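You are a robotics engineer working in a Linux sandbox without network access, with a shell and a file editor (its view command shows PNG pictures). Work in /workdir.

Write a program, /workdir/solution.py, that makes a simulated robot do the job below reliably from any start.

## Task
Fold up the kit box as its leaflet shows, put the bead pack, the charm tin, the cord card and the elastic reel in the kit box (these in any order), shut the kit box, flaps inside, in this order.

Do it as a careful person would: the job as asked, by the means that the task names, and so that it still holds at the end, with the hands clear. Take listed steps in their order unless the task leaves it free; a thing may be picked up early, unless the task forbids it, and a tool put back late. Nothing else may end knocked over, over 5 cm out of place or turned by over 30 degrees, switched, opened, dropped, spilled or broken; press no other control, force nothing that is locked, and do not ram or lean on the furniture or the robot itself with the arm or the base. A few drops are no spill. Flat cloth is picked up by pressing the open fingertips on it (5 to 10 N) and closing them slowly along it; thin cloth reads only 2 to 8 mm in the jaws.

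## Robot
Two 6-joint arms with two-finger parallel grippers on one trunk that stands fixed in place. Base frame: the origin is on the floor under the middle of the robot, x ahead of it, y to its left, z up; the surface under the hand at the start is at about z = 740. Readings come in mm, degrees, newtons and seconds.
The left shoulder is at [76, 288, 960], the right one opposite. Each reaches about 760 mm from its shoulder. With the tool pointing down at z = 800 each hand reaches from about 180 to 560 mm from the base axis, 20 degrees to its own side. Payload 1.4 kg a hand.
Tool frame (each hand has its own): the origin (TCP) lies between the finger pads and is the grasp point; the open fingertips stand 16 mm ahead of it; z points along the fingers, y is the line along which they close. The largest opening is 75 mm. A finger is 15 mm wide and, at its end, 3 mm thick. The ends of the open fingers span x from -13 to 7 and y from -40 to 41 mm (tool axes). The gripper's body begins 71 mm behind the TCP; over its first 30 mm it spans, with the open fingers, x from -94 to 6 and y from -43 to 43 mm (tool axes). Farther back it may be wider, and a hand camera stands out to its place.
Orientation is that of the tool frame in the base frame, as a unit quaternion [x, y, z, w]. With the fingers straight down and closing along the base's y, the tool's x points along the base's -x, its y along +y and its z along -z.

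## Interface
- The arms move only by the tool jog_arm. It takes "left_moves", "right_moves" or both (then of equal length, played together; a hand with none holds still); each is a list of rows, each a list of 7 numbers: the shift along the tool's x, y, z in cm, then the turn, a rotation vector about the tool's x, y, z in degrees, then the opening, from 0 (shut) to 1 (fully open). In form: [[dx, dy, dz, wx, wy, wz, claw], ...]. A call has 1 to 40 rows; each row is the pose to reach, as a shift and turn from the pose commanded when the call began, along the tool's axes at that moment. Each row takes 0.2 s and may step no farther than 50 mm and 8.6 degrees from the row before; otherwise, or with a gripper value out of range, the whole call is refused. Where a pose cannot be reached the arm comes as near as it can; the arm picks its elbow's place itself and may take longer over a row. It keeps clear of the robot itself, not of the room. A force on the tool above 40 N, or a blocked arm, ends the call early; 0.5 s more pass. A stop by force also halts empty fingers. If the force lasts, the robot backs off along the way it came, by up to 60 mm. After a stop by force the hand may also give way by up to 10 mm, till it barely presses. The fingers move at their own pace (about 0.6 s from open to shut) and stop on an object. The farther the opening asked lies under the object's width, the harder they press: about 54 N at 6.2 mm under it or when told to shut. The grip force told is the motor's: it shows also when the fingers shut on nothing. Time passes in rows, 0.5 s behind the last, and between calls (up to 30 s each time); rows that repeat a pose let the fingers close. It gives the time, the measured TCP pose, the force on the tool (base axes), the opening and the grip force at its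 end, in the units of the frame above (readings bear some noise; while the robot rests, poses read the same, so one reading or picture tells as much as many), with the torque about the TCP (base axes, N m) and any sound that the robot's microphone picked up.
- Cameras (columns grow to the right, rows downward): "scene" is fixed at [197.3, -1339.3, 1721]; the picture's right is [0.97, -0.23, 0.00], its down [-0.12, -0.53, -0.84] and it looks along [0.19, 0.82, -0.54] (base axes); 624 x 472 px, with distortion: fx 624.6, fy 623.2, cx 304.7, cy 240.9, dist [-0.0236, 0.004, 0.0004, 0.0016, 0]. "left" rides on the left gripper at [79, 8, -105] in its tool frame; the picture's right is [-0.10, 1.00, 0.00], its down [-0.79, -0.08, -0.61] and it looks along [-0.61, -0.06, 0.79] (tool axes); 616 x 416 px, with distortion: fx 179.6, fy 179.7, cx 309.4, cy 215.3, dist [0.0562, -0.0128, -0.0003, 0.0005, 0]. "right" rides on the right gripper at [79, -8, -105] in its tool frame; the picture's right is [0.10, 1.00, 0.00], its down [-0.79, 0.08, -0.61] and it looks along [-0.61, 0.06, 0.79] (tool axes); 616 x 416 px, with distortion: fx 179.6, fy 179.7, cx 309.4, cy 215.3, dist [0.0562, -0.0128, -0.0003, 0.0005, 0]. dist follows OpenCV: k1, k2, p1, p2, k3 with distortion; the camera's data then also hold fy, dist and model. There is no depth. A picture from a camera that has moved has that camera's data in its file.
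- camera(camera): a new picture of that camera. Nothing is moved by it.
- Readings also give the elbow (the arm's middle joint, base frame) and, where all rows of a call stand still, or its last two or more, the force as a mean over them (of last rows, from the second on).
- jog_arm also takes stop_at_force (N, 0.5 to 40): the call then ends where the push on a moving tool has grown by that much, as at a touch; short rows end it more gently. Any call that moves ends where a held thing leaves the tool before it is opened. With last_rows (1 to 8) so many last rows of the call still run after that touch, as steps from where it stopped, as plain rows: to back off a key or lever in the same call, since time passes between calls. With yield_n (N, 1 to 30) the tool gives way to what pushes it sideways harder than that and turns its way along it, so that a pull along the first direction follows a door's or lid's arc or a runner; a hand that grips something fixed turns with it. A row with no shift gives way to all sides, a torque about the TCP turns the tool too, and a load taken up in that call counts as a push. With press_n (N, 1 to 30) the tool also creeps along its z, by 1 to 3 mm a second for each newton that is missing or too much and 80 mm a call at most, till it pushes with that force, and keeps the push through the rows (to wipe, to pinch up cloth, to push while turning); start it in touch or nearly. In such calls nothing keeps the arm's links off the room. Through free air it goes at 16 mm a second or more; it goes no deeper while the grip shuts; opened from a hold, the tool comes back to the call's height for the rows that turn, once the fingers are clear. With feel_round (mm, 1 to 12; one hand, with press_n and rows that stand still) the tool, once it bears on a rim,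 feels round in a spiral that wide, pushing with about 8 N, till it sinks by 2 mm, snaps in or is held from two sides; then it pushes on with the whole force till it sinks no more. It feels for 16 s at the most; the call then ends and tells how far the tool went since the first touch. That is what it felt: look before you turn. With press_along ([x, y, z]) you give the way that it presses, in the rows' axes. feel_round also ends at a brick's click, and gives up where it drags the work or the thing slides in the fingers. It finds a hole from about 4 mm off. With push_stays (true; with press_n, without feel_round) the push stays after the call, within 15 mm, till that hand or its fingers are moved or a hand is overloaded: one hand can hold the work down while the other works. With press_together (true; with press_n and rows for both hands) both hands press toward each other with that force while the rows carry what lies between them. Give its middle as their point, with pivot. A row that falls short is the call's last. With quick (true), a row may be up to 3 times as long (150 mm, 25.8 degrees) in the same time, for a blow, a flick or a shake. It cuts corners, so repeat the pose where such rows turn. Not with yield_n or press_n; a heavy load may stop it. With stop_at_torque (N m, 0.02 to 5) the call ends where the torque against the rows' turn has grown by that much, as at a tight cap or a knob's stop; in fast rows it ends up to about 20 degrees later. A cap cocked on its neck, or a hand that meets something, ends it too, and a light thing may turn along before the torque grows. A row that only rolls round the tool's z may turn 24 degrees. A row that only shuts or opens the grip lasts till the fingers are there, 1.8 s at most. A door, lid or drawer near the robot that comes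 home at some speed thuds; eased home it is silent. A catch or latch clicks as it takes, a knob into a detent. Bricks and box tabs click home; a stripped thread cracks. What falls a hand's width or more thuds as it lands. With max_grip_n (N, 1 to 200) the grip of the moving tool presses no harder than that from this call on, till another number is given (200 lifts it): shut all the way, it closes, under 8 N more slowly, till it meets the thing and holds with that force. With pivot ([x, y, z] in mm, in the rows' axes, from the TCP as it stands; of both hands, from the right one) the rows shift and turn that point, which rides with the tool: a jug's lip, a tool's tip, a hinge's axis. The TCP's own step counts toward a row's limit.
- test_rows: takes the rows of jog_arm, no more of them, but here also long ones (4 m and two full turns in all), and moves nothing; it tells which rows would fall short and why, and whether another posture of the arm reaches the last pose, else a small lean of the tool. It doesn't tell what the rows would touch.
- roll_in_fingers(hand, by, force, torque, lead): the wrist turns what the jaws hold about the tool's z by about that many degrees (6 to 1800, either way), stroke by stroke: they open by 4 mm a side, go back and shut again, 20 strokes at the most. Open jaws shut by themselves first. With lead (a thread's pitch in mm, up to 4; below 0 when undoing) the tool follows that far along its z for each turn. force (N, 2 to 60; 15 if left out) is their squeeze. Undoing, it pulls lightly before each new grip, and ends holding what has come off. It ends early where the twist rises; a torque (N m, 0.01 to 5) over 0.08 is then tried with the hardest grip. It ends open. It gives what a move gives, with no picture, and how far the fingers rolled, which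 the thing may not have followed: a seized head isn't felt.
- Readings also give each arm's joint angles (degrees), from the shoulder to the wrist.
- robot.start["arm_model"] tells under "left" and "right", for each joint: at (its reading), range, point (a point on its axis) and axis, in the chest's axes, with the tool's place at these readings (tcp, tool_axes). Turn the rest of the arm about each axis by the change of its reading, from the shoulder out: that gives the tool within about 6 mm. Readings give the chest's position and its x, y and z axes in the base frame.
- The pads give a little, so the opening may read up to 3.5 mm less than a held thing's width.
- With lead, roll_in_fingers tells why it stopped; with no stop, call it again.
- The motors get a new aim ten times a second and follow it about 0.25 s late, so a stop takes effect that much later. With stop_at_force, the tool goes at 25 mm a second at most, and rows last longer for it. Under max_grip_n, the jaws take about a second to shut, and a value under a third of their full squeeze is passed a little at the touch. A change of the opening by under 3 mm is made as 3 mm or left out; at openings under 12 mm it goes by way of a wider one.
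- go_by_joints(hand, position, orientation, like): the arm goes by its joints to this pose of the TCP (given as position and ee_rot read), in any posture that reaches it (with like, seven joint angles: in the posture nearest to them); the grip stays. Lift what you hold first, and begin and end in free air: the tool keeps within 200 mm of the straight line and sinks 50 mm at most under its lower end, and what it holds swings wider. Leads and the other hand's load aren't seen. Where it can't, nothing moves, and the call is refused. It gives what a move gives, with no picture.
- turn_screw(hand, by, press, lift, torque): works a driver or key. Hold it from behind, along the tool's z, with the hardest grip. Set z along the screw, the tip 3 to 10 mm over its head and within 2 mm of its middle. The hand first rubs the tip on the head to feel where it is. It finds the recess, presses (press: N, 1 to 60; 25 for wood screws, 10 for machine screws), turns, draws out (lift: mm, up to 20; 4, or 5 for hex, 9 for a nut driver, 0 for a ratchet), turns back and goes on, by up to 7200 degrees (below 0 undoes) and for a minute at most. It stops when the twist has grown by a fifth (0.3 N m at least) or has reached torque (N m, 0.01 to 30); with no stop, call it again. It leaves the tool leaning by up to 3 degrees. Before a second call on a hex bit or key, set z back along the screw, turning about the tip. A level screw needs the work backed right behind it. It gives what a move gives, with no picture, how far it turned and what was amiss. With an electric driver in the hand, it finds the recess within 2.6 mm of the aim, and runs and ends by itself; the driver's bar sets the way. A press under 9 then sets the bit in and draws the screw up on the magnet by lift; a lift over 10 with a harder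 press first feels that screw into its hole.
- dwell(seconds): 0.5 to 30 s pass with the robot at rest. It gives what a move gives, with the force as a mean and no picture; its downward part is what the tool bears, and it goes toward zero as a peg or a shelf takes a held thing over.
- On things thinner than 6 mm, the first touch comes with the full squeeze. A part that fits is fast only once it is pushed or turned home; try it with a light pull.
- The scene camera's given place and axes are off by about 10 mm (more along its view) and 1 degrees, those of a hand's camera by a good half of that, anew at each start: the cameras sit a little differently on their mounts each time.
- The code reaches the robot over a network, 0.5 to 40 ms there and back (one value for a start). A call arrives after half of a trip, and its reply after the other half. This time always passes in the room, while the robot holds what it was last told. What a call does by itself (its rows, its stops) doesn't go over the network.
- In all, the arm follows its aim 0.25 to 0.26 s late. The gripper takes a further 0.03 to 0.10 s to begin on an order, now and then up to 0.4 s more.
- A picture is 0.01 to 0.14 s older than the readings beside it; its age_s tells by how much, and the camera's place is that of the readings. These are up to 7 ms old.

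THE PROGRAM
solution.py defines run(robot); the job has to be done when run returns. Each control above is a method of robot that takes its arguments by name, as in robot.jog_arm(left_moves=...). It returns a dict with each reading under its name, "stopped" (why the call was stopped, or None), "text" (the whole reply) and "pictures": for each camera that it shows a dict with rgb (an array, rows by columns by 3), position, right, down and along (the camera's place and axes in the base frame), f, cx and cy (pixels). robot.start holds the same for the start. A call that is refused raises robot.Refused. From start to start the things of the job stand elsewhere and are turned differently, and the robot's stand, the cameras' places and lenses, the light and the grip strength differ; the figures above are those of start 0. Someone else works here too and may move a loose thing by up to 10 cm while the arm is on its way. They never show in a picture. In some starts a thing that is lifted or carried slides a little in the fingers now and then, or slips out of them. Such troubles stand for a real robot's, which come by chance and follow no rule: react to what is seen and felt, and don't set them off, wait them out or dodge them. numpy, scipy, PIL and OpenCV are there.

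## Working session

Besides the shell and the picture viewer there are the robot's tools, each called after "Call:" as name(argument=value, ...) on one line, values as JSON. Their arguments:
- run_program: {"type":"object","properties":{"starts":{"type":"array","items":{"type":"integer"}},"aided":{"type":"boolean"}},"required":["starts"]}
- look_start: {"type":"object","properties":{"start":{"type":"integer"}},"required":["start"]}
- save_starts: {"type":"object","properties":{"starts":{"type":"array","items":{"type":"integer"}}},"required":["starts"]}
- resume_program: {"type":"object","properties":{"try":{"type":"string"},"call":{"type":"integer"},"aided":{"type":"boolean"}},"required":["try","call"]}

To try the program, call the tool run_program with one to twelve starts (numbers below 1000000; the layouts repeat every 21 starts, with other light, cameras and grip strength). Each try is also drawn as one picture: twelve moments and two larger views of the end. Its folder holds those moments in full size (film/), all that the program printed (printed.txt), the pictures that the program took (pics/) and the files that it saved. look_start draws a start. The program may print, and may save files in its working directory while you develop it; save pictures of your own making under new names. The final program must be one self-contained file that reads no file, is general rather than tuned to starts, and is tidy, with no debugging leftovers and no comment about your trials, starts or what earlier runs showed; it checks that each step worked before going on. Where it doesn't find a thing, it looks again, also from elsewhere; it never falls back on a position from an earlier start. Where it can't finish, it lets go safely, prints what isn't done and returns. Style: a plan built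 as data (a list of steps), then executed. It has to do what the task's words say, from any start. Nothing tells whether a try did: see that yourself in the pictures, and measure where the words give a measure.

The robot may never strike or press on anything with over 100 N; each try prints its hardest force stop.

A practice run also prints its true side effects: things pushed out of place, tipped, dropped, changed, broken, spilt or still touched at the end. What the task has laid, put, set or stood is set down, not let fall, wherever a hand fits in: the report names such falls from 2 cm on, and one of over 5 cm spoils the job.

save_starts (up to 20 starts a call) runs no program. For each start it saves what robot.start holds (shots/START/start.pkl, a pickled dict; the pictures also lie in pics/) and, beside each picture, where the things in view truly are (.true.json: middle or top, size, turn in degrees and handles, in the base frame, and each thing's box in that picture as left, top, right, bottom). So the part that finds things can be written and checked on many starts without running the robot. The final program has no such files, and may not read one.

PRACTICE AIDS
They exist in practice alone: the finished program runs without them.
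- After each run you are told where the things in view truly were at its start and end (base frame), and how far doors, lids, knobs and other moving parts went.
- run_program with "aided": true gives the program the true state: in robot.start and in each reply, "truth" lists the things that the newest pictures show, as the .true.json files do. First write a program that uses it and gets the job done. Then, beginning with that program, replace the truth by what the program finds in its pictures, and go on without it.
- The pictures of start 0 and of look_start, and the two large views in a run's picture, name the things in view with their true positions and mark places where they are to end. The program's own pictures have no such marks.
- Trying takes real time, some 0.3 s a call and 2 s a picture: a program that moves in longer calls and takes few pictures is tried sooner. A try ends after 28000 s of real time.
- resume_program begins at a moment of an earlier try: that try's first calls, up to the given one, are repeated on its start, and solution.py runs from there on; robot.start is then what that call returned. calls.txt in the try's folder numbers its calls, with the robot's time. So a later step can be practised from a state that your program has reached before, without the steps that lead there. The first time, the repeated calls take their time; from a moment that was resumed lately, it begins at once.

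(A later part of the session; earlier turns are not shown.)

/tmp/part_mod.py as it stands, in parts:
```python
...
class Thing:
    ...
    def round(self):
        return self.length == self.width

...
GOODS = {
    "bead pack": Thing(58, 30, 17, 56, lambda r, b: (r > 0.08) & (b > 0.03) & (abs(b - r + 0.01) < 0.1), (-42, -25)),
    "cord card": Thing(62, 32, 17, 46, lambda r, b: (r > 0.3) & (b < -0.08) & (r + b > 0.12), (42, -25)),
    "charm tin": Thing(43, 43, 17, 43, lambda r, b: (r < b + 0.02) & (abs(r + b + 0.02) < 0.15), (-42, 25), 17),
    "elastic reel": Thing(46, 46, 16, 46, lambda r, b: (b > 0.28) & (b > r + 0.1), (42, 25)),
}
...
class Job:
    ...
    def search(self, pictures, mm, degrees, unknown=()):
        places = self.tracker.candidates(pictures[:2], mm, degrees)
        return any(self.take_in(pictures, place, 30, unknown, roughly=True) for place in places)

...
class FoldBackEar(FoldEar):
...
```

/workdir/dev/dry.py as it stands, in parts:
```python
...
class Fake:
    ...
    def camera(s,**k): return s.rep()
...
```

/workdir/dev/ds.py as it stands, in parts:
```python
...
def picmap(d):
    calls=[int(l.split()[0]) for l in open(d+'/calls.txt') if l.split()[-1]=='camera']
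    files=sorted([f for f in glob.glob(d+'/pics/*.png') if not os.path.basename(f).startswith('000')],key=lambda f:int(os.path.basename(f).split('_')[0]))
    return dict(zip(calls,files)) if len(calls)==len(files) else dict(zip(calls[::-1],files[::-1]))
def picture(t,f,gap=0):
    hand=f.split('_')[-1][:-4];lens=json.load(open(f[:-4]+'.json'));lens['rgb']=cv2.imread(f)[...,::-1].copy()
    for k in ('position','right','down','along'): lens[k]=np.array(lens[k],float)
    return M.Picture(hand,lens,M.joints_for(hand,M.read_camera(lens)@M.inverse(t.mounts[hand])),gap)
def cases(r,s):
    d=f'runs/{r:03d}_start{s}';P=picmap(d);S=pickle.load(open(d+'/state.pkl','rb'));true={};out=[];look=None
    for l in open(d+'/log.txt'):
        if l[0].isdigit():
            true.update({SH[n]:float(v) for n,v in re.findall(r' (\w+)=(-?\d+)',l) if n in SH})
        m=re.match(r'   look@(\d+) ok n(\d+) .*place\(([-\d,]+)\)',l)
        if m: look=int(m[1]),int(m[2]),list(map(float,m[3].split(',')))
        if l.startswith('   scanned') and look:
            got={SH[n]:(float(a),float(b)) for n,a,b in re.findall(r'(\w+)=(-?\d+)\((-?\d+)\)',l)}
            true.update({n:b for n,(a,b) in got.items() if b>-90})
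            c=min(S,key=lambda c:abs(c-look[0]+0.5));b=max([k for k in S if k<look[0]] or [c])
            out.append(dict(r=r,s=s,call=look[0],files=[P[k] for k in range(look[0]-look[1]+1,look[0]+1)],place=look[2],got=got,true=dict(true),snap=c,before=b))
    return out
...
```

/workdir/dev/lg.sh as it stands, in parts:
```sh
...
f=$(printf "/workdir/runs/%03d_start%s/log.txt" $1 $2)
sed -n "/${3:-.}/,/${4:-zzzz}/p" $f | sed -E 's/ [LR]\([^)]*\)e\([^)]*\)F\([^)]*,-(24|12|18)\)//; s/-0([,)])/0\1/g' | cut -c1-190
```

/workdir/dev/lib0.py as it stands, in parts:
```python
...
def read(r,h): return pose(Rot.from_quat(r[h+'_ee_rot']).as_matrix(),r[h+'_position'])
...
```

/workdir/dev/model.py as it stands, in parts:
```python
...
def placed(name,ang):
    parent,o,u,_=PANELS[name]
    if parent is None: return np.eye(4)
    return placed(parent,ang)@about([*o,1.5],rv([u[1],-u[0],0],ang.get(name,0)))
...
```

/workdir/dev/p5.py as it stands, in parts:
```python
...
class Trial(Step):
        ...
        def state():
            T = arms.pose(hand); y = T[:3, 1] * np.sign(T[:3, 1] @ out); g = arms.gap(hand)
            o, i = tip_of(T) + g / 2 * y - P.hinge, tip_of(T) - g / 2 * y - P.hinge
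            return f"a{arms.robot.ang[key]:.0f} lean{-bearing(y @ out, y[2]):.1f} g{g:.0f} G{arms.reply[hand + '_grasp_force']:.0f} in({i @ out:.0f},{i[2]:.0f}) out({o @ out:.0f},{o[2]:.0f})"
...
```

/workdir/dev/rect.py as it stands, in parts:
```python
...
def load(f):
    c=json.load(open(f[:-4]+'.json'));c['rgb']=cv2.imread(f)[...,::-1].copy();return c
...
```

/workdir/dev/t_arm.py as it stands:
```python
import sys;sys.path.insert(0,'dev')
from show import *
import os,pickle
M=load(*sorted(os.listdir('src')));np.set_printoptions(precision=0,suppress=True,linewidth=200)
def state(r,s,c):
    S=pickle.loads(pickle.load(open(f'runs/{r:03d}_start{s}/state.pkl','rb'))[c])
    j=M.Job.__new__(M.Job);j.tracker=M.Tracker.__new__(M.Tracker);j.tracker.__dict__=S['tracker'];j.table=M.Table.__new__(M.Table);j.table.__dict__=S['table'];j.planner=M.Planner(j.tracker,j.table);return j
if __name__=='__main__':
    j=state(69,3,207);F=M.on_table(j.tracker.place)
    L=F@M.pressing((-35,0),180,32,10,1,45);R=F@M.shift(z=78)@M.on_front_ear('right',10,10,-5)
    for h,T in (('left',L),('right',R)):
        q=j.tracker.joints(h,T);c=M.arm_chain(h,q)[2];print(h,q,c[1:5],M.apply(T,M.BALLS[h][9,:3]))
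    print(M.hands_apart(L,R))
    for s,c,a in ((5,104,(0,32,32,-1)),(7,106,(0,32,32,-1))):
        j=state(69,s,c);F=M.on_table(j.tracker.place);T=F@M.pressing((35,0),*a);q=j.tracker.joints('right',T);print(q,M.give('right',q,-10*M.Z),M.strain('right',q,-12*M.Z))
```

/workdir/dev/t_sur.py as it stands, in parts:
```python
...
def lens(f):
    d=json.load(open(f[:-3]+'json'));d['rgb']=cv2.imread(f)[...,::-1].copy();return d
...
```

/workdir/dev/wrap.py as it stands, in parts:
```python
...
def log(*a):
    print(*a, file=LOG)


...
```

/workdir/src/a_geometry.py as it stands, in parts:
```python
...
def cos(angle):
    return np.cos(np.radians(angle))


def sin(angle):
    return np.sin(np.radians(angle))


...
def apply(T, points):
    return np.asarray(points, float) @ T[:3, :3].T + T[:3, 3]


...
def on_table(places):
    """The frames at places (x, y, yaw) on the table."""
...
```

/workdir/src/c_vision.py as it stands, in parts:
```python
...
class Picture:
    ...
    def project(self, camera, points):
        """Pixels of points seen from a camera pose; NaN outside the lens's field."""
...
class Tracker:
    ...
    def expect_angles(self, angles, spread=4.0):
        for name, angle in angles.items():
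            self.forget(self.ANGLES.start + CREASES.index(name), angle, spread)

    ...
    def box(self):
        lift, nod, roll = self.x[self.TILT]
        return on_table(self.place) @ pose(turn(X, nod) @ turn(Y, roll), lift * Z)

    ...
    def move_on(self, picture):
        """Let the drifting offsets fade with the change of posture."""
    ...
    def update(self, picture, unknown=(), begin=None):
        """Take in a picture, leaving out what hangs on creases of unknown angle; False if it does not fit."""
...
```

```bash
cd /workdir && sed -n 242,260p runs/084_start190/log.txt | grep -v get_in_st | sed -E 's/-0([,)])/0\1/g; s/ p[0-9]+\// /' | cut -c1-170; for d in runs/08[124]_start*; do awk '/^== 6/{f=1} /^== 7/{f=0} f&&/team@/{t=$0} f&&/pinch\/grip/&&t{match($0,/[LR]\([^)]*\)e\([^)]*\)g2/); print substr(FILENAME,6,12), substr(t,index(t,"[")), substr($0,RSTART,RLENGTH); exit}' $d/log.txt; done | cut -c1-140
```

```text
== 6 raise and lock the front wall @238 372s real 882s
   slide 346,74,-71 -> 496,59,4 of 496,59,4 [('left', 90, 10, -15)]
239 approach/travel L(-98,10,105)e(-1,0,1)g48 R(359,-115,199)e(-1,-3,0)g12
   look@240 ok n1 fit112,126 place(344,74,-71) off(0,2,0;0.3)
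241 carry/pinch L(-101,7,17)e(-2,-3,-2)g48
242 pinch/grip L(-97,9,16)e(0,-1,-3)g2G52 LS=90
243 make_read/carry L(26,49,21)e(-2,1,0)g2G52 LS=88 box(55,140,2;76;t1)
244 make_read/carry L(-96,12,19)e(1,2,0)g2G52 box(-2,7,1;1;t1)
245 make_read/carry L(-96,12,19)e(1,2,0)g24 LS=84 box(-2,7,0;1;t0)
246 make_read/rise L(-94,10,106)e(1,-3,3)g24 box(-2,7,0;1;t0)
   look@247 ok n1 fit115,133 place(494,61,4) off(-1,5,0;0.6)
   team@247 [('r', [-1, -15, 25]), ('l', ['right', 90, 28, 42])] margin 8
248 approach/travel L(98,28,108)e(2,0,5)g48 R(-18,-138,102)e(0,-2,-1)
   look@250 ok n2 fit79,99 place(496,64,5) off(-2,-3,0;-0.7)
251 pinch L(100,29,20)e(-1,1,1)g48
252 pinch/grip L(90,31,10)e(-6,3,-9)g2G52 RS=89 rbe=69 box(-6,1,0;-1;t0)
253 get_under L(95,33,36)e(-2,2,-6)g2G52 R(-18,-174,49)e(-1,-1,1) RS=86 box(-2,0,21;0;t6)
254 get_under R(-16,-169,8)e(1,-1,0) box(-2,0,21;0;t6)
255 get_under R(-19,-143,6)e(-1,-3,-2) box(-2,0,21;0;t6)
081_start148 [('r', [-1, 10, 25]), ('l', ['right', 90, 28, 42])] margin 7 L(95,27,15)e(-1,-1,-4)g2
081_start150 [('r', [-1, -35, 38]), ('l', ['right', 90, 15, 42])] margin 8 L(94,15,18)e(-2,0,-1)g2
081_start151 [('r', [-1, 35, 38]), ('l', ['right', 90, 28, 42])] margin 9 L(95,28,19)e(-1,0,-0)g2
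081_start152 [('r', [-1, -35, 38]), ('l', ['right', 90, 15, 42])] margin 9 L(94,16,18)e(-3,1,-1)g2
081_start153 [('l', [1, -35, 25]), ('r', ['right', 90, 28, 42])] margin 9 R(98,28,19)e(1,0,-0)g2
081_start159 [('r', [-1, -35, 38]), ('l', ['right', 90, 15, 42])] margin 8 L(94,15,18)e(-3,0,-1)g2
081_start160 [('r', [-1, -35, 25]), ('l', ['right', 90, 28, 42])] margin 10 L(95,26,18)e(-1,-2,-1)g2
081_start163 [('l', [1, -35, 25]), ('r', ['right', 90, 28, 42])] margin 10 R(96,27,21)e(-1,-1,2)g2
081_start164 [('l', [1, -35, 25]), ('r', ['right', 90, 28, 42])] margin 10 R(98,28,20)e(1,0,1)g2
081_start165 [('r', [-1, 35, 25]), ('l', ['left', 90, 28, 42])] margin 10 L(-96,28,18)e(1,0,-1)g2
081_start166 [('r', [-1, 10, 38]), ('l', ['right', 90, 15, 42])] margin 10 L(97,14,19)e(1,-1,-0)g2
081_start167 [('r', [-1, -15, 25]), ('l', ['right', 90, 15, 42])] margin 7 L(97,14,19)e(1,-1,0)g2
082_start168 [('r', [-1, 10, 38]), ('l', ['right', 90, 15, 42])] margin 10 L(96,16,15)e(-1,1,-4)g2
082_start169 [('r', [-1, 10, 25]), ('l', ['left', 90, 28, 42])] margin 6 L(-95,28,18)e(2,0,-1)g2
082_start170 [('r', [-1, -15, 25]), ('l', ['right', 90, 15, 42])] margin 11 L(95,18,16)e(-2,3,-3)g2
082_start175 [('l', [-1, -35, 38]), ('r', ['right', 270, 15, 30])] margin 6 R(97,14,18)e(1,-1,-1)g2
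082_start176 [('r', [-1, 35, 38]), ('l', ['right', 90, 28, 42])] margin 9 L(95,29,16)e(-2,1,-3)g2
082_start177 [('r', [-1, 35, 25]), ('l', ['left', 90, 28, 42])] margin 9 L(-97,29,17)e(0,1,-2)g2
082_start178 [('r', [-1, -15, 25]), ('l', ['right', 90, 15, 42])] margin 11 L(96,14,17)e(0,-1,-2)g2
082_start179 [('r', [-1, -15, 25]), ('l', ['right', 90, 15, 42])] margin 7 L(95,15,18)e(-2,0,-1)g2
082_start182 [('r', [-1, -15, 25]), ('l', ['right', 90, 15, 42])] margin 10 L(95,15,17)e(-1,0,-2)g2
082_start183 [('r', [-1, 10, 12]), ('l', ['left', 90, 28, 42])] margin 11 L(-99,28,17)e(-3,0,-2)g2
082_start184 [('l', [1, -35, 12]), ('r', ['right', 90, 28, 42])] margin 10 R(96,27,20)e(0,-1,1)g2
082_start188 [('r', [-1, 10, 25]), ('l', ['right', 90, 28, 42])] margin 7 L(93,29,14)e(-3,1,-5)g2
084_start190 [('r', [-1, -15, 25]), ('l', ['right', 90, 28, 42])] margin 8 L(90,31,10)e(-6,3,-9)g2
084_start201 [('r', [-1, 10, 38]), ('l', ['right', 90, 15, 42])] margin 6 L(97,14,18)e(1,-1,-1)g2
084_start202 [('r', [-1, -35, 25]), ('l', ['right', 90, 28, 42])] margin 10 L(94,29,13)e(-2,1,-6)g2
084_start203 [('r', [-1, -35, 25]), ('l', ['right', 90, 15, 42])] margin 4 L(95,14,18)e(-1,-1,-1)g2
084_start204 [('r', [-1, -15, 25]), ('l', ['right', 90, 15, 42])] margin 11 L(93,16,17)e(-3,1,-2)g2
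084_start205 [('r', [-1, -15, 38]), ('l', ['right', 90, 15, 42])] margin 10 L(96,15,19)e(-1,0,0)g2
084_start206 [('l', [1, -10, 12]), ('r', ['right', 90, 15, 42])] margin 11 R(98,13,19)e(1,-2,0)g2
084_start207 [('r', [-1, 35, 25]), ('l', ['left', 90, 28, 42])] margin 10 L(-96,27,17)e(0,-1,-2)g2
084_start208 [('r', [-1, -35, 25]), ('l', ['right', 90, 15, 42])] margin 9 L(93,16,14)e(-3,1,-5)g2
084_start209 [('r', [-1, -15, 38]), ('l', ['right', 90, 15, 42])] margin 10 L(97,15,19)e(0,0,-0)g2
084_start211 [('r', [-1, 35, 25]), ('l', ['left', 90, 28, 42])] margin 8 L(-97,26,20)e(-1,-2,1)g2
084_start219 [('r', [-1, 35, 25]), ('l', ['left', 90, 28, 42])] margin 10 L(-98,28,18)e(-1,0,-1)g2
```

```bash
cd /workdir && sed -n '1,105p' src/f_planner.py
```

```text
# ---------------------------------------------------------------- choosing how and where to work

ENOUGH, AMPLE = 4.0, 11.0       # margins, in degrees of a joint or mm of room
TRUNK = 185.0                   # the robot's body ends behind this x


@dataclass(eq=False)
class Part:
    """One way for a hand to do its part of a step: a function that gives its poses, and the telling ones."""
    hand: str
    stroke: object
    poses: np.ndarray
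    cost: float = 0.0
    gap: float = 0.0
    push: object = None     # the force that it has to exert


def parts(hand, stroke, keys, *options, gap=0.0, push=None):
    """A part for each choice of the stroke's leading arguments; values that are listed later cost more."""
    found = []
    for choice in itertools.product(*map(enumerate, options)):
        ranks, values = zip(*choice)
        bound = partial(stroke, *values)
        found.append(Part(hand, bound, np.array([bound(*key) for key in keys]), 0.4 * sum(ranks), gap, push))
    return found


def card_points(angles, without=()):
    """Points on the card in the box frame, but for some panels."""
    owners, points = np.r_[RIM_OWNER, FACE_OWNER], np.vstack([RIM_POINT, FACE_POINT])
    keep = ~np.isin(owners, [NAMES.index(name) for name in without])
    return carried(np.array(list(fold(angles).values())), owners[keep], points[keep])


def clear_of(points, options, room=3.0):
    """Those parts in which the hand stays off the table and off those points that stand up from it."""
    def gap_to(part, T):
        local, balls = apply(inverse(T), points[points[:, 2] > 8]), BALLS[part.hand][:-3]
        x, y, back = local[:, 0], abs(local[:, 1]), APEX[2] - local[:, 2]
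        fingers = np.max([x - 7, 0.73 * (-x - 0.93 * back), y - part.gap / 2 - 3 - 0.23 * back, -back, back - 87], 0)
        body = norm(local[:, None] - balls[:, :3]) - balls[:, 3]
        return np.r_[fingers, body.ravel(), apply(T, balls[:, :3])[:, 2] - balls[:, 3]].min()

    return [part for part in options if min(gap_to(part, T) for T in part.poses) > room]


def pairs(firsts, seconds, room=12.0):
    """Those pairs of parts in which the two hands stay apart."""
    def apart(a, b):
        left, right = (a, b) if a.hand == "left" else (b, a)
        return min(hands_apart(*poses) for poses in zip(*np.broadcast_arrays(left.poses, right.poses)))

    return [(a, b) for a in firsts for b in seconds if apart(a, b) > room]


def in_batches(function, places):
    """Rate many places a few at a time, which saves memory."""
    return np.concatenate([function(places[k:k + 500]) for k in range(0, len(places), 500)], -1)


class Planner:
    """Rates teams of parts at places of the box, and finds the way to a better place."""
    STEP = np.array([15.0, 15.0, 7.5])

    def __init__(self, tracker, table):
        self.tracker, self.table = tracker, table

    def margin(self, part, frames, but=None):
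        """How far a part stays from the arm's limits and from knocking into things, at each frame."""
        T = frames[:, None] @ part.poses
        q = self.tracker.joints(part.hand, T)
        margin = joint_slack(q).min(1)
        near = margin > -5
        balls = np.vstack([BALLS[part.hand], [[*(APEX + side * part.gap / 2 * Y), 5] for side in (-1, 1)]])
        centres = balls[:, :3] @ T[near, :, :3, :3].swapaxes(-1, -2) + T[near, :, None, :3, 3]
        room = np.minimum(self.table.room(centres, but), centres[..., 0] - TRUNK) - balls[:, 3]
        support = np.where(centres[..., 2] < TABLE + 4, self.table.from_edge(centres) - 10, AMPLE)
        margin[near] = np.minimum(margin[near], np.minimum(room, support).min((1, 2)))
        if part.push is not None:
            push = (frames[near, :3, :3] @ part.push)[:, None]
            load = strain(part.hand, q[near], push)
            lead = (1 + FLEX) * give(part.hand, q[near], push / np.maximum(load, 1)[..., None])[0]
            room = links(part.hand, q[near] + lead)[..., -2:, 0] - BULK[-2:] - TRUNK + 12
            margin[near] = np.min([margin[near], 30 * (1.25 - load.max(1)), room.min((1, 2))], 0)
        return np.minimum(margin, AMPLE) - part.cost

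    def sweep(self, part, frames):
        """The arm's links at each frame and pose: where they are, and where they are told to be so as to push."""
        q = self.tracker.joints(part.hand, frames[:, None] @ part.poses)
        lead = 0 if part.push is None else give(part.hand, q, (frames[:, :3, :3] @ part.push)[:, None])[0]
        return links(part.hand, np.stack([q, q + lead], 1))

    def rate(self, teams, places):
        """The margin of each team at each place."""
        frames = on_table(np.reshape(places, (-1, 3)))
        margins = {part: self.margin(part, frames) for part in {part for team in teams for part in team}}
        sweeps = {part: self.sweep(part, frames) for part in margins if len(teams[0]) > 1}
        rated = np.array([np.min([margins[part] for part in team], 0) for team in teams], "f4")
        for team, row in zip(teams, rated):
            row -= 0.05 * sum(part.cost for part in team)
            if sweeps:
                apart = arms_apart(*(sweeps[part][row > -3] for part in team))
                row[row > -3] = np.minimum(row[row > -3], apart.min((1, 2), initial=np.inf) / 3)
        return rated
```

```bash
cd /workdir
sed -n 593,618p runs/084_start205/log.txt | grep -v get_in_st | sed -E 's/-0([,)])/0\1/g; s/ p[0-9]+\// /' | cut -c1-170; grep -n "MOVED\|def \|truth" dev/wrap.py | head -40
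```

```text
575 take R(142,-158,20)e(-1,-1,2)g75
576 take R(143,-157,8)e(0,0,2)g75
577 take R(143,-157,5)e(0,-1,-1)g60G14
578 p2155 R(141,-159,64)e(0,-2,-1)g60G14
579 travel L(-92,235,197)e(0,0,1)g40 R(-42,-33,63)e(0,-3,-2)g60G15
   look@580 ok n1 fit93,116 place(394,151,-5) off(3,3,0;0.5)
581 p2160 R(-43,-35,52)e(-1,-5,-4)g60G14
582 set_down R(-42,-32,11)e(0,-2,-1)g60G14
583 set_down R(-45,-33,3)e(-3,-3,0)F(0,0,-2)g60G13
584 set_down R(-45,-34,3)e(0,-1,0)g69 MOVED  pack(-177,134)
585 set_down/rise R(-45,-37,99)e(-1,-3,-1)g69
== 12 put the cord card in the box @585 928s real 2158s
   team@585 [('r', [270, 30])] margin 9
586 take/rise R(-45,-38,100)e(0,-1,0)g69
587 take/travel L(-65,144,197)e(0,-1,1)g40 R(13,-222,104)e(-3,2,-1)g75
588 seen_from/go_to R(13,-222,94)e(-2,2,0)g75
   spot cord card 390,-77,114 s0.78 true 394,-73,114
590 seen_from/go_to R(13,-230,50)e(0,-1,-1)g75
   spot cord card 388,-77,112 s0.74 true 394,-73,114
592 take/go_to R(10,-230,28)e(-1,-1,-1)g75
593 take R(6,-232,5)e(-6,-4,4)F(0,0,-2)g75
   spot cord card 391,-76,112 s0.78 true 394,-73,114
594 take R(14,-227,17)e(-1,0,0)g75
595 take R(13,-228,5)e(-2,-1,-1)g75
596 take R(14,-227,5)e(-1,0,-1)g62G11
597 p2155 R(14,-229,64)e(0,-1,-1)g62G11
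13:def log(*a):
17:def vec(v):
22:    def __init__(s, robot):
27:    def see(s, r):
28:        for t in r.get("truth", []):
33:    def truebox(s):
37:    def __getattr__(s, name):
38:        def call(**k):
53:    def note(s, name, k, r):
87:                    txt += f" MOVED {n[-5:]}({vec(c - was)})"; s.shown[n] = c
98:def plain(job, spy, index):
106:def restored(spy, state):
108:    def make(cls, d):
118:def after(cls, name, then):
120:    def spied(self, *a, **k):
130:def run(robot):
133:    def snap(job, step):
138:    def looked(job, ok, pictures, *a, **k):
147:    def measured(job, angles, *scans):
150:    def scanned(job, r, ranges, **k):
157:    def ready(job, team, steps):
161:    def spotted(job, place, name, *a, **k):
169:    def spied_attempt(job, steps):
176:    def init(job, robot):
187:    def failed(e, *a):
```

```bash
cd /workdir && sed -n 27,36p dev/wrap.py; sed -n 74,92p dev/wrap.py; sed -n 589,592p runs/084_start205/log.txt | cut -c1-140; sed -n 618,669p runs/084_start205/log.txt | grep "MOVED\|look@" | cut -c1-150
```

```text
    def see(s, r):
        for t in r.get("truth", []):
            s.things[t["name"]] = t
            if "now" in t and t["name"][8:] in SHORT:
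                s.ang[SHORT[t["name"][8:]]] = t["now"]

    def truebox(s):
        t = s.things.get("kit box")
        return t and pose(turn(Z, t["yaw"]), t["centre"])

                    if st: txt += f" lead[{len(rows)}]({vec(dq)};{rec[4]:.0f};{rec[5]:.0f})"
        d = hands_apart(a.pose("left"), a.pose("right"))
        a.reply = old
        if d < 8:
            txt += f" CLOSE{d:.0f}"
        for n, v in s.ang.items():
            if abs(v - s.shown.get(n, 0)) > 1.5:
                txt += f" {n}={v:.0f}"
                s.shown[n] = v
        for n in ("beige goods board", *GOODS):
            if n in s.things:
                c = np.array(s.things[n]["centre"][:2]); was = s.shown.setdefault(n, c)
                if norm(c - was) > 4 and (n == "beige goods board" or not any(a.laden(h) for h in HANDS)):
                    txt += f" MOVED {n[-5:]}({vec(c - was)})"; s.shown[n] = c
        B = s.truebox()
        if B is not None and s.ref is not None:
            D = inverse(a.frame) @ s.ref @ B
            dy = bearing(*D[:2, 0])
            if norm(D[:3, 3]) > 2.5 or abs(dy) > 1.5 or s.things["kit box"].get("tilt", 0) > 1:
   spot bead pack 528,-15,107 s0.58 true 530,-10,114
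573 take/go_to R(138,-161,28)e(-1,-1,-1)g75
574 p2151/take R(135,-163,5)e(-6,-4,5)F(0,0,-2)g75
   spot bead pack 531,-13,103 s0.60 true 530,-10,114
   look@599 ok n1 fit66,78 place(394,148,-4) off(0,1,0;0.4)
603 p2161/set_down R(37,-30,5)e(-1,1,2)g71 MOVED  card(38,190)
   look@618 ok n1 fit89,104 place(395,146,-5) off(-1,-1,0;0.3)
622 p2161/set_down R(-48,20,4)e(-2,1,0)g51 MOVED m tin(-109,215)
   look@637 ok n1 fit67,75 place(395,147,-5) off(1,0,0;-0.0)
641 p2161/set_down R(41,20,4)e(1,0,1)g54 MOVED  reel(115,265)
```

```bash
cd /workdir && cat > dev/inbox.py <<'E'
"the last look into the box: inbox.py RUN START..."
from ds import *
ims=[];r=int(sys.argv[1])
for s in map(int,sys.argv[2:]):
    d=f'runs/{r:03d}_start{s}';P=picmap(d);L=open(d+'/log.txt').read()
    n=int(re.search(r'look@(\d+)',L[L.index('== 15'):])[1]);S=pickle.load(open(d+'/state.pkl','rb'))
    t=state(r,s,max(c for c in S if c<n)).tracker;t.expect_angles({'back wall':37,'lid':3})
    for c in (n-1,n):
        p=picture(t,P[c],0);t.move_on(p);t.update(p)
        xs,ys=np.arange(-110,110,.5),np.arange(80,-80,-.5)
        G=M.apply(M.on_table(t.place),np.stack([*np.meshgrid(xs,ys),np.full((len(ys),len(xs)),20.)],-1)+(0,0,M.on_table(t.place)[2,3]*0))
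        uv=np.nan_to_num(p.project(t.camera(p),G)).astype('f4');v=cv2.remap(p.lens['rgb'][...,::-1].copy(),uv[...,0],uv[...,1],1)
        cv2.rectangle(v,(40,40),(400,260),(0,255,255),1);cv2.putText(v,f'{s} {p.hand}',(4,20),0,.6,(0,0,255),2);ims.append(v)
while len(ims)%4: ims.append(0*ims[0])
cv2.imwrite('v/inbox.png',np.vstack([np.hstack(ims[i:i+4]) for i in range(0,len(ims),4)]))
E
python3 dev/inbox.py 84 205 207 && echo ok
```

```text
ok
```

View /workdir/v/inbox.png

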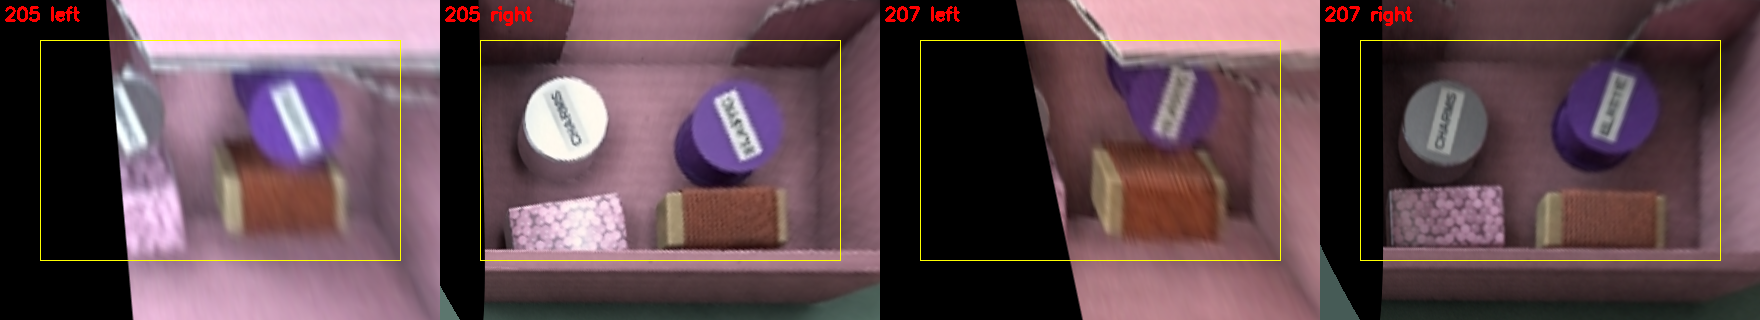

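```bash
cd /workdir && cat > dev/placed.py <<'E'
"where the goods were set down, in the box frame: placed.py RUNS"
import re,glob,sys,numpy as np
K={'pack':'bead pack','card':'cord card','tin':'charm tin','reel':'elastic reel'};R={k:[] for k in K}
for r in sys.argv[1:]:
    for d in sorted(glob.glob(f'runs/{int(r):03d}_start*')):
        try: L=open(d+'/log.txt').read().split('\n')
        except: continue
        pos={};box=None;team=''
        for l in L:
            if m:=re.search(r'spot (\w+ \w+) .*true ([-\d,]+)',l): pos.setdefault(m[1],np.array(m[2].split(','),float)[:2])
            if m:=re.search(r'place\(([-\d,]+)\) off\(([-\d,]+);([-\d.]+)',l): box=np.array(m[1].split(','),float);off=np.array(m[2].split(','),float)
            if m:=re.search(r"team@\d+ \[\('(.)', \[(\d+), (\d+)\]\)\]",l): team=f'{m[1]}{m[2]}'
            for k,x in re.findall(r'MOVED +(?:m )?(pack|card|tin|reel)\(([-\d,]+)\)',l):
                if K[k] not in pos: continue
                x=np.array(x.split(','),float);pos[K[k]]=pos[K[k]]+x
                if np.hypot(*x)>60 and 'set_down' in l:
                    a=np.radians(box[2]);v=pos[K[k]]-box[:2];v=np.array([v@(np.cos(a),np.sin(a)),v@(-np.sin(a),np.cos(a))])-off[:2]
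                    if abs(v).max()<80: R[k].append((team,d[-3:],*v))
for k,A in R.items():
    for t in sorted({a[0] for a in A}):
        B=np.array([a[2:] for a in A if a[0]==t]);print(k,t,len(B),'mean',B.mean(0).round(),'sd',B.std(0).round(1),'min',B.min(0).round(),'max',B.max(0).round())
E
python3 dev/placed.py 81 82 84; grep -n "place(" runs/084_start205/log.txt | sed -n '$p'; sed -n 138,146p dev/wrap.py
```

```text
pack r180 20 mean [-50. -32.] sd [4.9 3.2] min [-62. -36.] max [-44. -25.]
pack r270 14 mean [-46. -31.] sd [2.4 5.5] min [-51. -39.] max [-42. -20.]
card r270 34 mean [ 36. -31.] sd [3.2 3.5] min [ 29. -39.] max [ 43. -25.]
tin r180 13 mean [-47.  20.] sd [5.2 2.4] min [-55.  16.] max [-38.  25.]
tin r270 20 mean [-47.  23.] sd [3.3 4.2] min [-51.  14.] max [-38.  30.]
reel l180 1 mean [44. 20.] sd [0. 0.] min [44. 20.] max [44. 20.]
reel r180 2 mean [40. 18.] sd [3.2 0.8] min [37. 17.] max [43. 19.]
reel r270 30 mean [38. 21.] sd [3.5 3.7] min [32. 15.] max [49. 32.]
744:   look@716 ok n2 fit52,73 place(396,149,-3) off(-4,1,0;-0.2)
    def looked(job, ok, pictures, *a, **k):
        t, B, txt = job.tracker, spy.truebox(), ""
        if ok and B is not None:
            if spy.ref is not None:
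                D = inverse(job.arms.frame) @ spy.ref @ B
                txt = f"off({vec(D[:3, 3])};{bearing(*D[:2, 0]):.1f})"
            spy.ref = job.arms.frame @ inverse(B)
        log(f"   look@{spy.n} {'ok' if ok else 'BAD'} n{len(pictures)} fit{vec(t.last_fit)} place({vec(t.place)}) {txt}")
```

```bash
cd /workdir && python3 - <<'E'
s=open('dev/inbox.py').read()
s=s.replace("for c in (n-1,n):","for c in (n,):")
s=s.replace("cv2.rectangle(v,(40,40),(400,260),(0,255,255),1);","""[cv2.circle(v,(int(220+2*g.slot[0]),int(160-2*g.slot[1])),g.width,(0,255,0),1) if g.round else cv2.rectangle(v,(220+2*g.slot[0]-g.length,160-2*g.slot[1]-g.width),(220+2*g.slot[0]+g.length,160-2*g.slot[1]+g.width),(0,255,0),1) for g in M.GOODS.values()];cv2.rectangle(v,(40,40),(400,260),(0,255,255),1);""")
open('dev/inbox.py','w').write(s)
E
python3 dev/inbox.py 84 201 202 203 204 205 206 207 208 209 211 219 && echo ok
```

```text
ok
```

View /workdir/v/inbox.png

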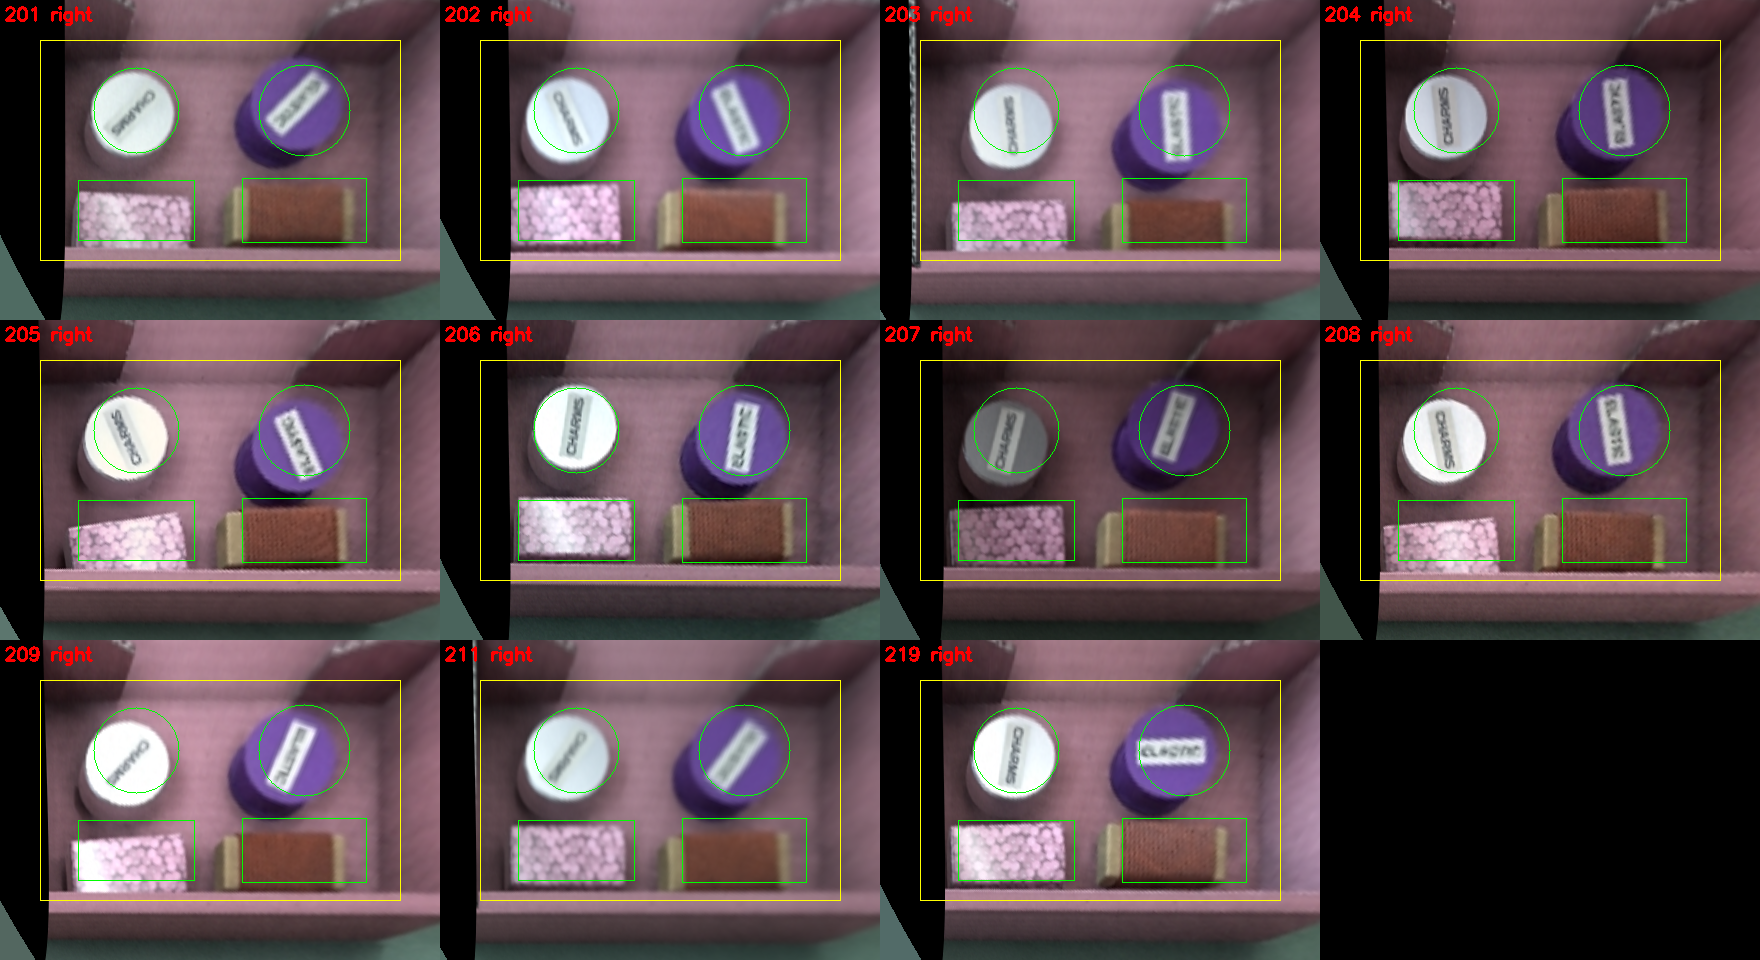

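```bash
cd /workdir
f(){ sed -n $2p runs/084_start$1/log.txt | grep -v get_in_st | sed -E 's/-0([,)])/0\1/g; s/ p[0-9]+\// /' | cut -c1-${3:-150}; }; f 205 10,31 230; echo ...; f 205 138,172 120
```

```text
== 0 fold up the left side @14 14s real 46s
   slide 434,259,-117 -> 404,274,-102 of 404,229,-72 [(array([-118,  -86]), 180, 12, 24, 1), (array([118,  86]), 360, 12, 24, -1)]
15 approach/travel L(-119,-85,96)e(-1,1,1) R(122,84,94)e(4,-2,-1)
   look@17 ok n2 fit117,122 place(434,259,-117) off(1,0,0;0.3)
18 make_read/drag L(-119,-86,12)e(-1,0,1) R(119,84,11)e(1,-2,0)
19 make_read/drag L(-116,-91,3)e(2,-5,1)F(0,0,-7) R(121,82,6)e(3,-4,5)F(0,0,-7)
20 make_read/drag L(-109,-134,4)e(-3,-3,3)F(1,-4,-7) R(102,69,7)e(-3,-2,6)F(-3,-3,-7) box(-5,-24,0;6;t0)
21 make_read/drag L(-92,-151,5)e(-1,-4,3)F(3,-3,-7) R(88,83,7)e(-4,2,6)F(-3,2,-7) box(-5,-27,0;14;t0)
22 make_read/drag L(-91,-150,5)e(1,1,0)F(0,0,-2) R(89,82,6)e(1,-1,-1)F(0,0,-2) box(-5,-27,0;14;t0)
23 make_read/rise L(-90,-154,98)e(1,-4,3) R(88,84,96)e(-1,2,1) box(-5,-27,1;14;t0)
   look@25 ok n2 fit122,126 place(410,276,-103) off(-1,1,1;0.2)
   slide 410,276,-103 -> 407,231,-81 of 395,216,-73 [(array([-118,  -86]), 225, 12, 24, 1), (array([118, -86]), 405, 12, 24, -1)]
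26 approach/rise R(120,84,94)e(2,-1,-1)
27 approach/travel L(-117,-86,95)e(1,0,0) R(118,-88,92)e(0,-2,-3)
   look@29 ok n2 fit101,103 place(411,274,-103) off(-1,-1,0;-0.0)
30 make_read/drag L(-115,-89,11)e(3,-3,0) R(120,-90,10)e(2,-4,-1)
31 make_read/drag L(-114,-95,4)e(4,-9,2)F(0,0,-7) R(121,-91,5)e(3,-5,4)F(0,0,-7)
32 make_read/drag L(-88,-101,5)e(-24,7,4)F(4,-1,-7) R(148,-63,6)e(-16,-16,4)F(3,2,-7) box(13,8,0;7;t0) !! left hand OOR: row 6 (row 6: the arm would meet the robot's body; short by 5.0 mm and 1.0 degrees)
   FAILED a pose was out of reach
35 let_go L(-86,-99,7)e(-1,1,1) R(149,-61,5)e(-1,-1,1) box(13,8,0;7;t0)
...
137 stroke/grip L(109,-5,1)e(4,-5,0)F(-3,0,-21)g66G14 box(4,1,-1;-0;t0)
138 stroke/grip L(109,-5,1)e(4,-5,0)F(-3,0,-21)g66G13 box(4,1,-1;-0;t0)
139 stroke/grip L(99,-3,9)e(-4,-3,-2)F(-3,0,-21)g56
140 stroke/grip L(95,-3,15)e(-3,-3,-3)F(-3,0,-21)g55
141 stroke L(96,-3,17)e(2,-3,1)F(0,0,-8)g56
142 stroke L(107,-3,23)e(4,-3,3)F(0,0,-4)g75
143 p1769 L(106,1,88)e(-1,1,0)g75
   look@145 ok n2 fit45,48 place(358,285,-112) off(0,1,0;0.1)
   scanned RS=6(0)
146 stroke L(109,0,9)e(2,0,0)g75
147 stroke L(108,-4,3)e(2,-4,2)F(0,0,-2)g75
148 stroke L(111,-2,2)e(4,-2,1)F(0,0,-21)g75
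149 stroke/grip L(108,-3,2)e(4,-3,0)F(-3,0,-21)g68G10 box(3,0,-1;0;t0)
150 stroke/grip L(108,-3,2)e(4,-3,0)F(-3,0,-21)g68G10 box(3,0,-1;0;t0)
151 stroke/grip L(97,-3,8)e(-5,-3,-2)F(-3,0,-21)g56
152 stroke/grip L(93,-3,15)e(-4,-3,-2)F(-3,0,-21)g56
153 stroke L(94,-4,17)e(0,-4,1)F(0,0,-8)g57
154 stroke L(104,-4,22)e(1,-4,2)F(0,0,-4)g74
155 p1769 L(107,1,88)e(0,1,0)g75
   look@157 ok n2 fit45,48 place(358,287,-113) off(0,1,0;-0.8)
   scanned RS=3(0)
158 stroke L(112,1,6)e(2,1,-3)g75
159 stroke L(111,-3,2)e(1,-3,2)F(0,0,-2)g74
160 stroke L(114,-1,2)e(5,-1,1)F(0,0,-21)g74
161 stroke/grip L(111,-4,1)e(6,-4,0)F(-3,0,-21)g64G4 box(4,0,-1;0;t0)
162 stroke/grip L(111,-5,1)e(6,-5,-1)F(-3,0,-21)g63G10 box(4,0,-1;0;t0)
163 stroke/grip L(101,-3,8)e(-3,-3,-2)F(-3,0,-21)g56 box(-4,-1,-1;0;t0)
164 stroke/grip L(97,-3,15)e(-3,-3,-2)F(-3,0,-21)g56 box(-4,-1,-1;0;t0)
165 stroke L(97,-3,16)e(1,-3,0)F(0,0,-8)g53 box(-4,-1,-1;0;t0)
166 stroke L(109,-3,22)e(4,-3,2)F(0,0,-4)g75 box(-4,-1,-1;0;t0)
167 p1769 L(108,-2,87)e(1,-2,-1)g75 box(-4,-1,0;0;t0)
   look@169 ok n2 fit45,48 place(359,292,-113) off(1,0,0;0.4)
   scanned RS=3(0)
   FAILED it stands at 3 degrees
170 let_go L(114,0,88)e(1,0,1)g75 R(550,217,197)e(2,-2,-1)
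```

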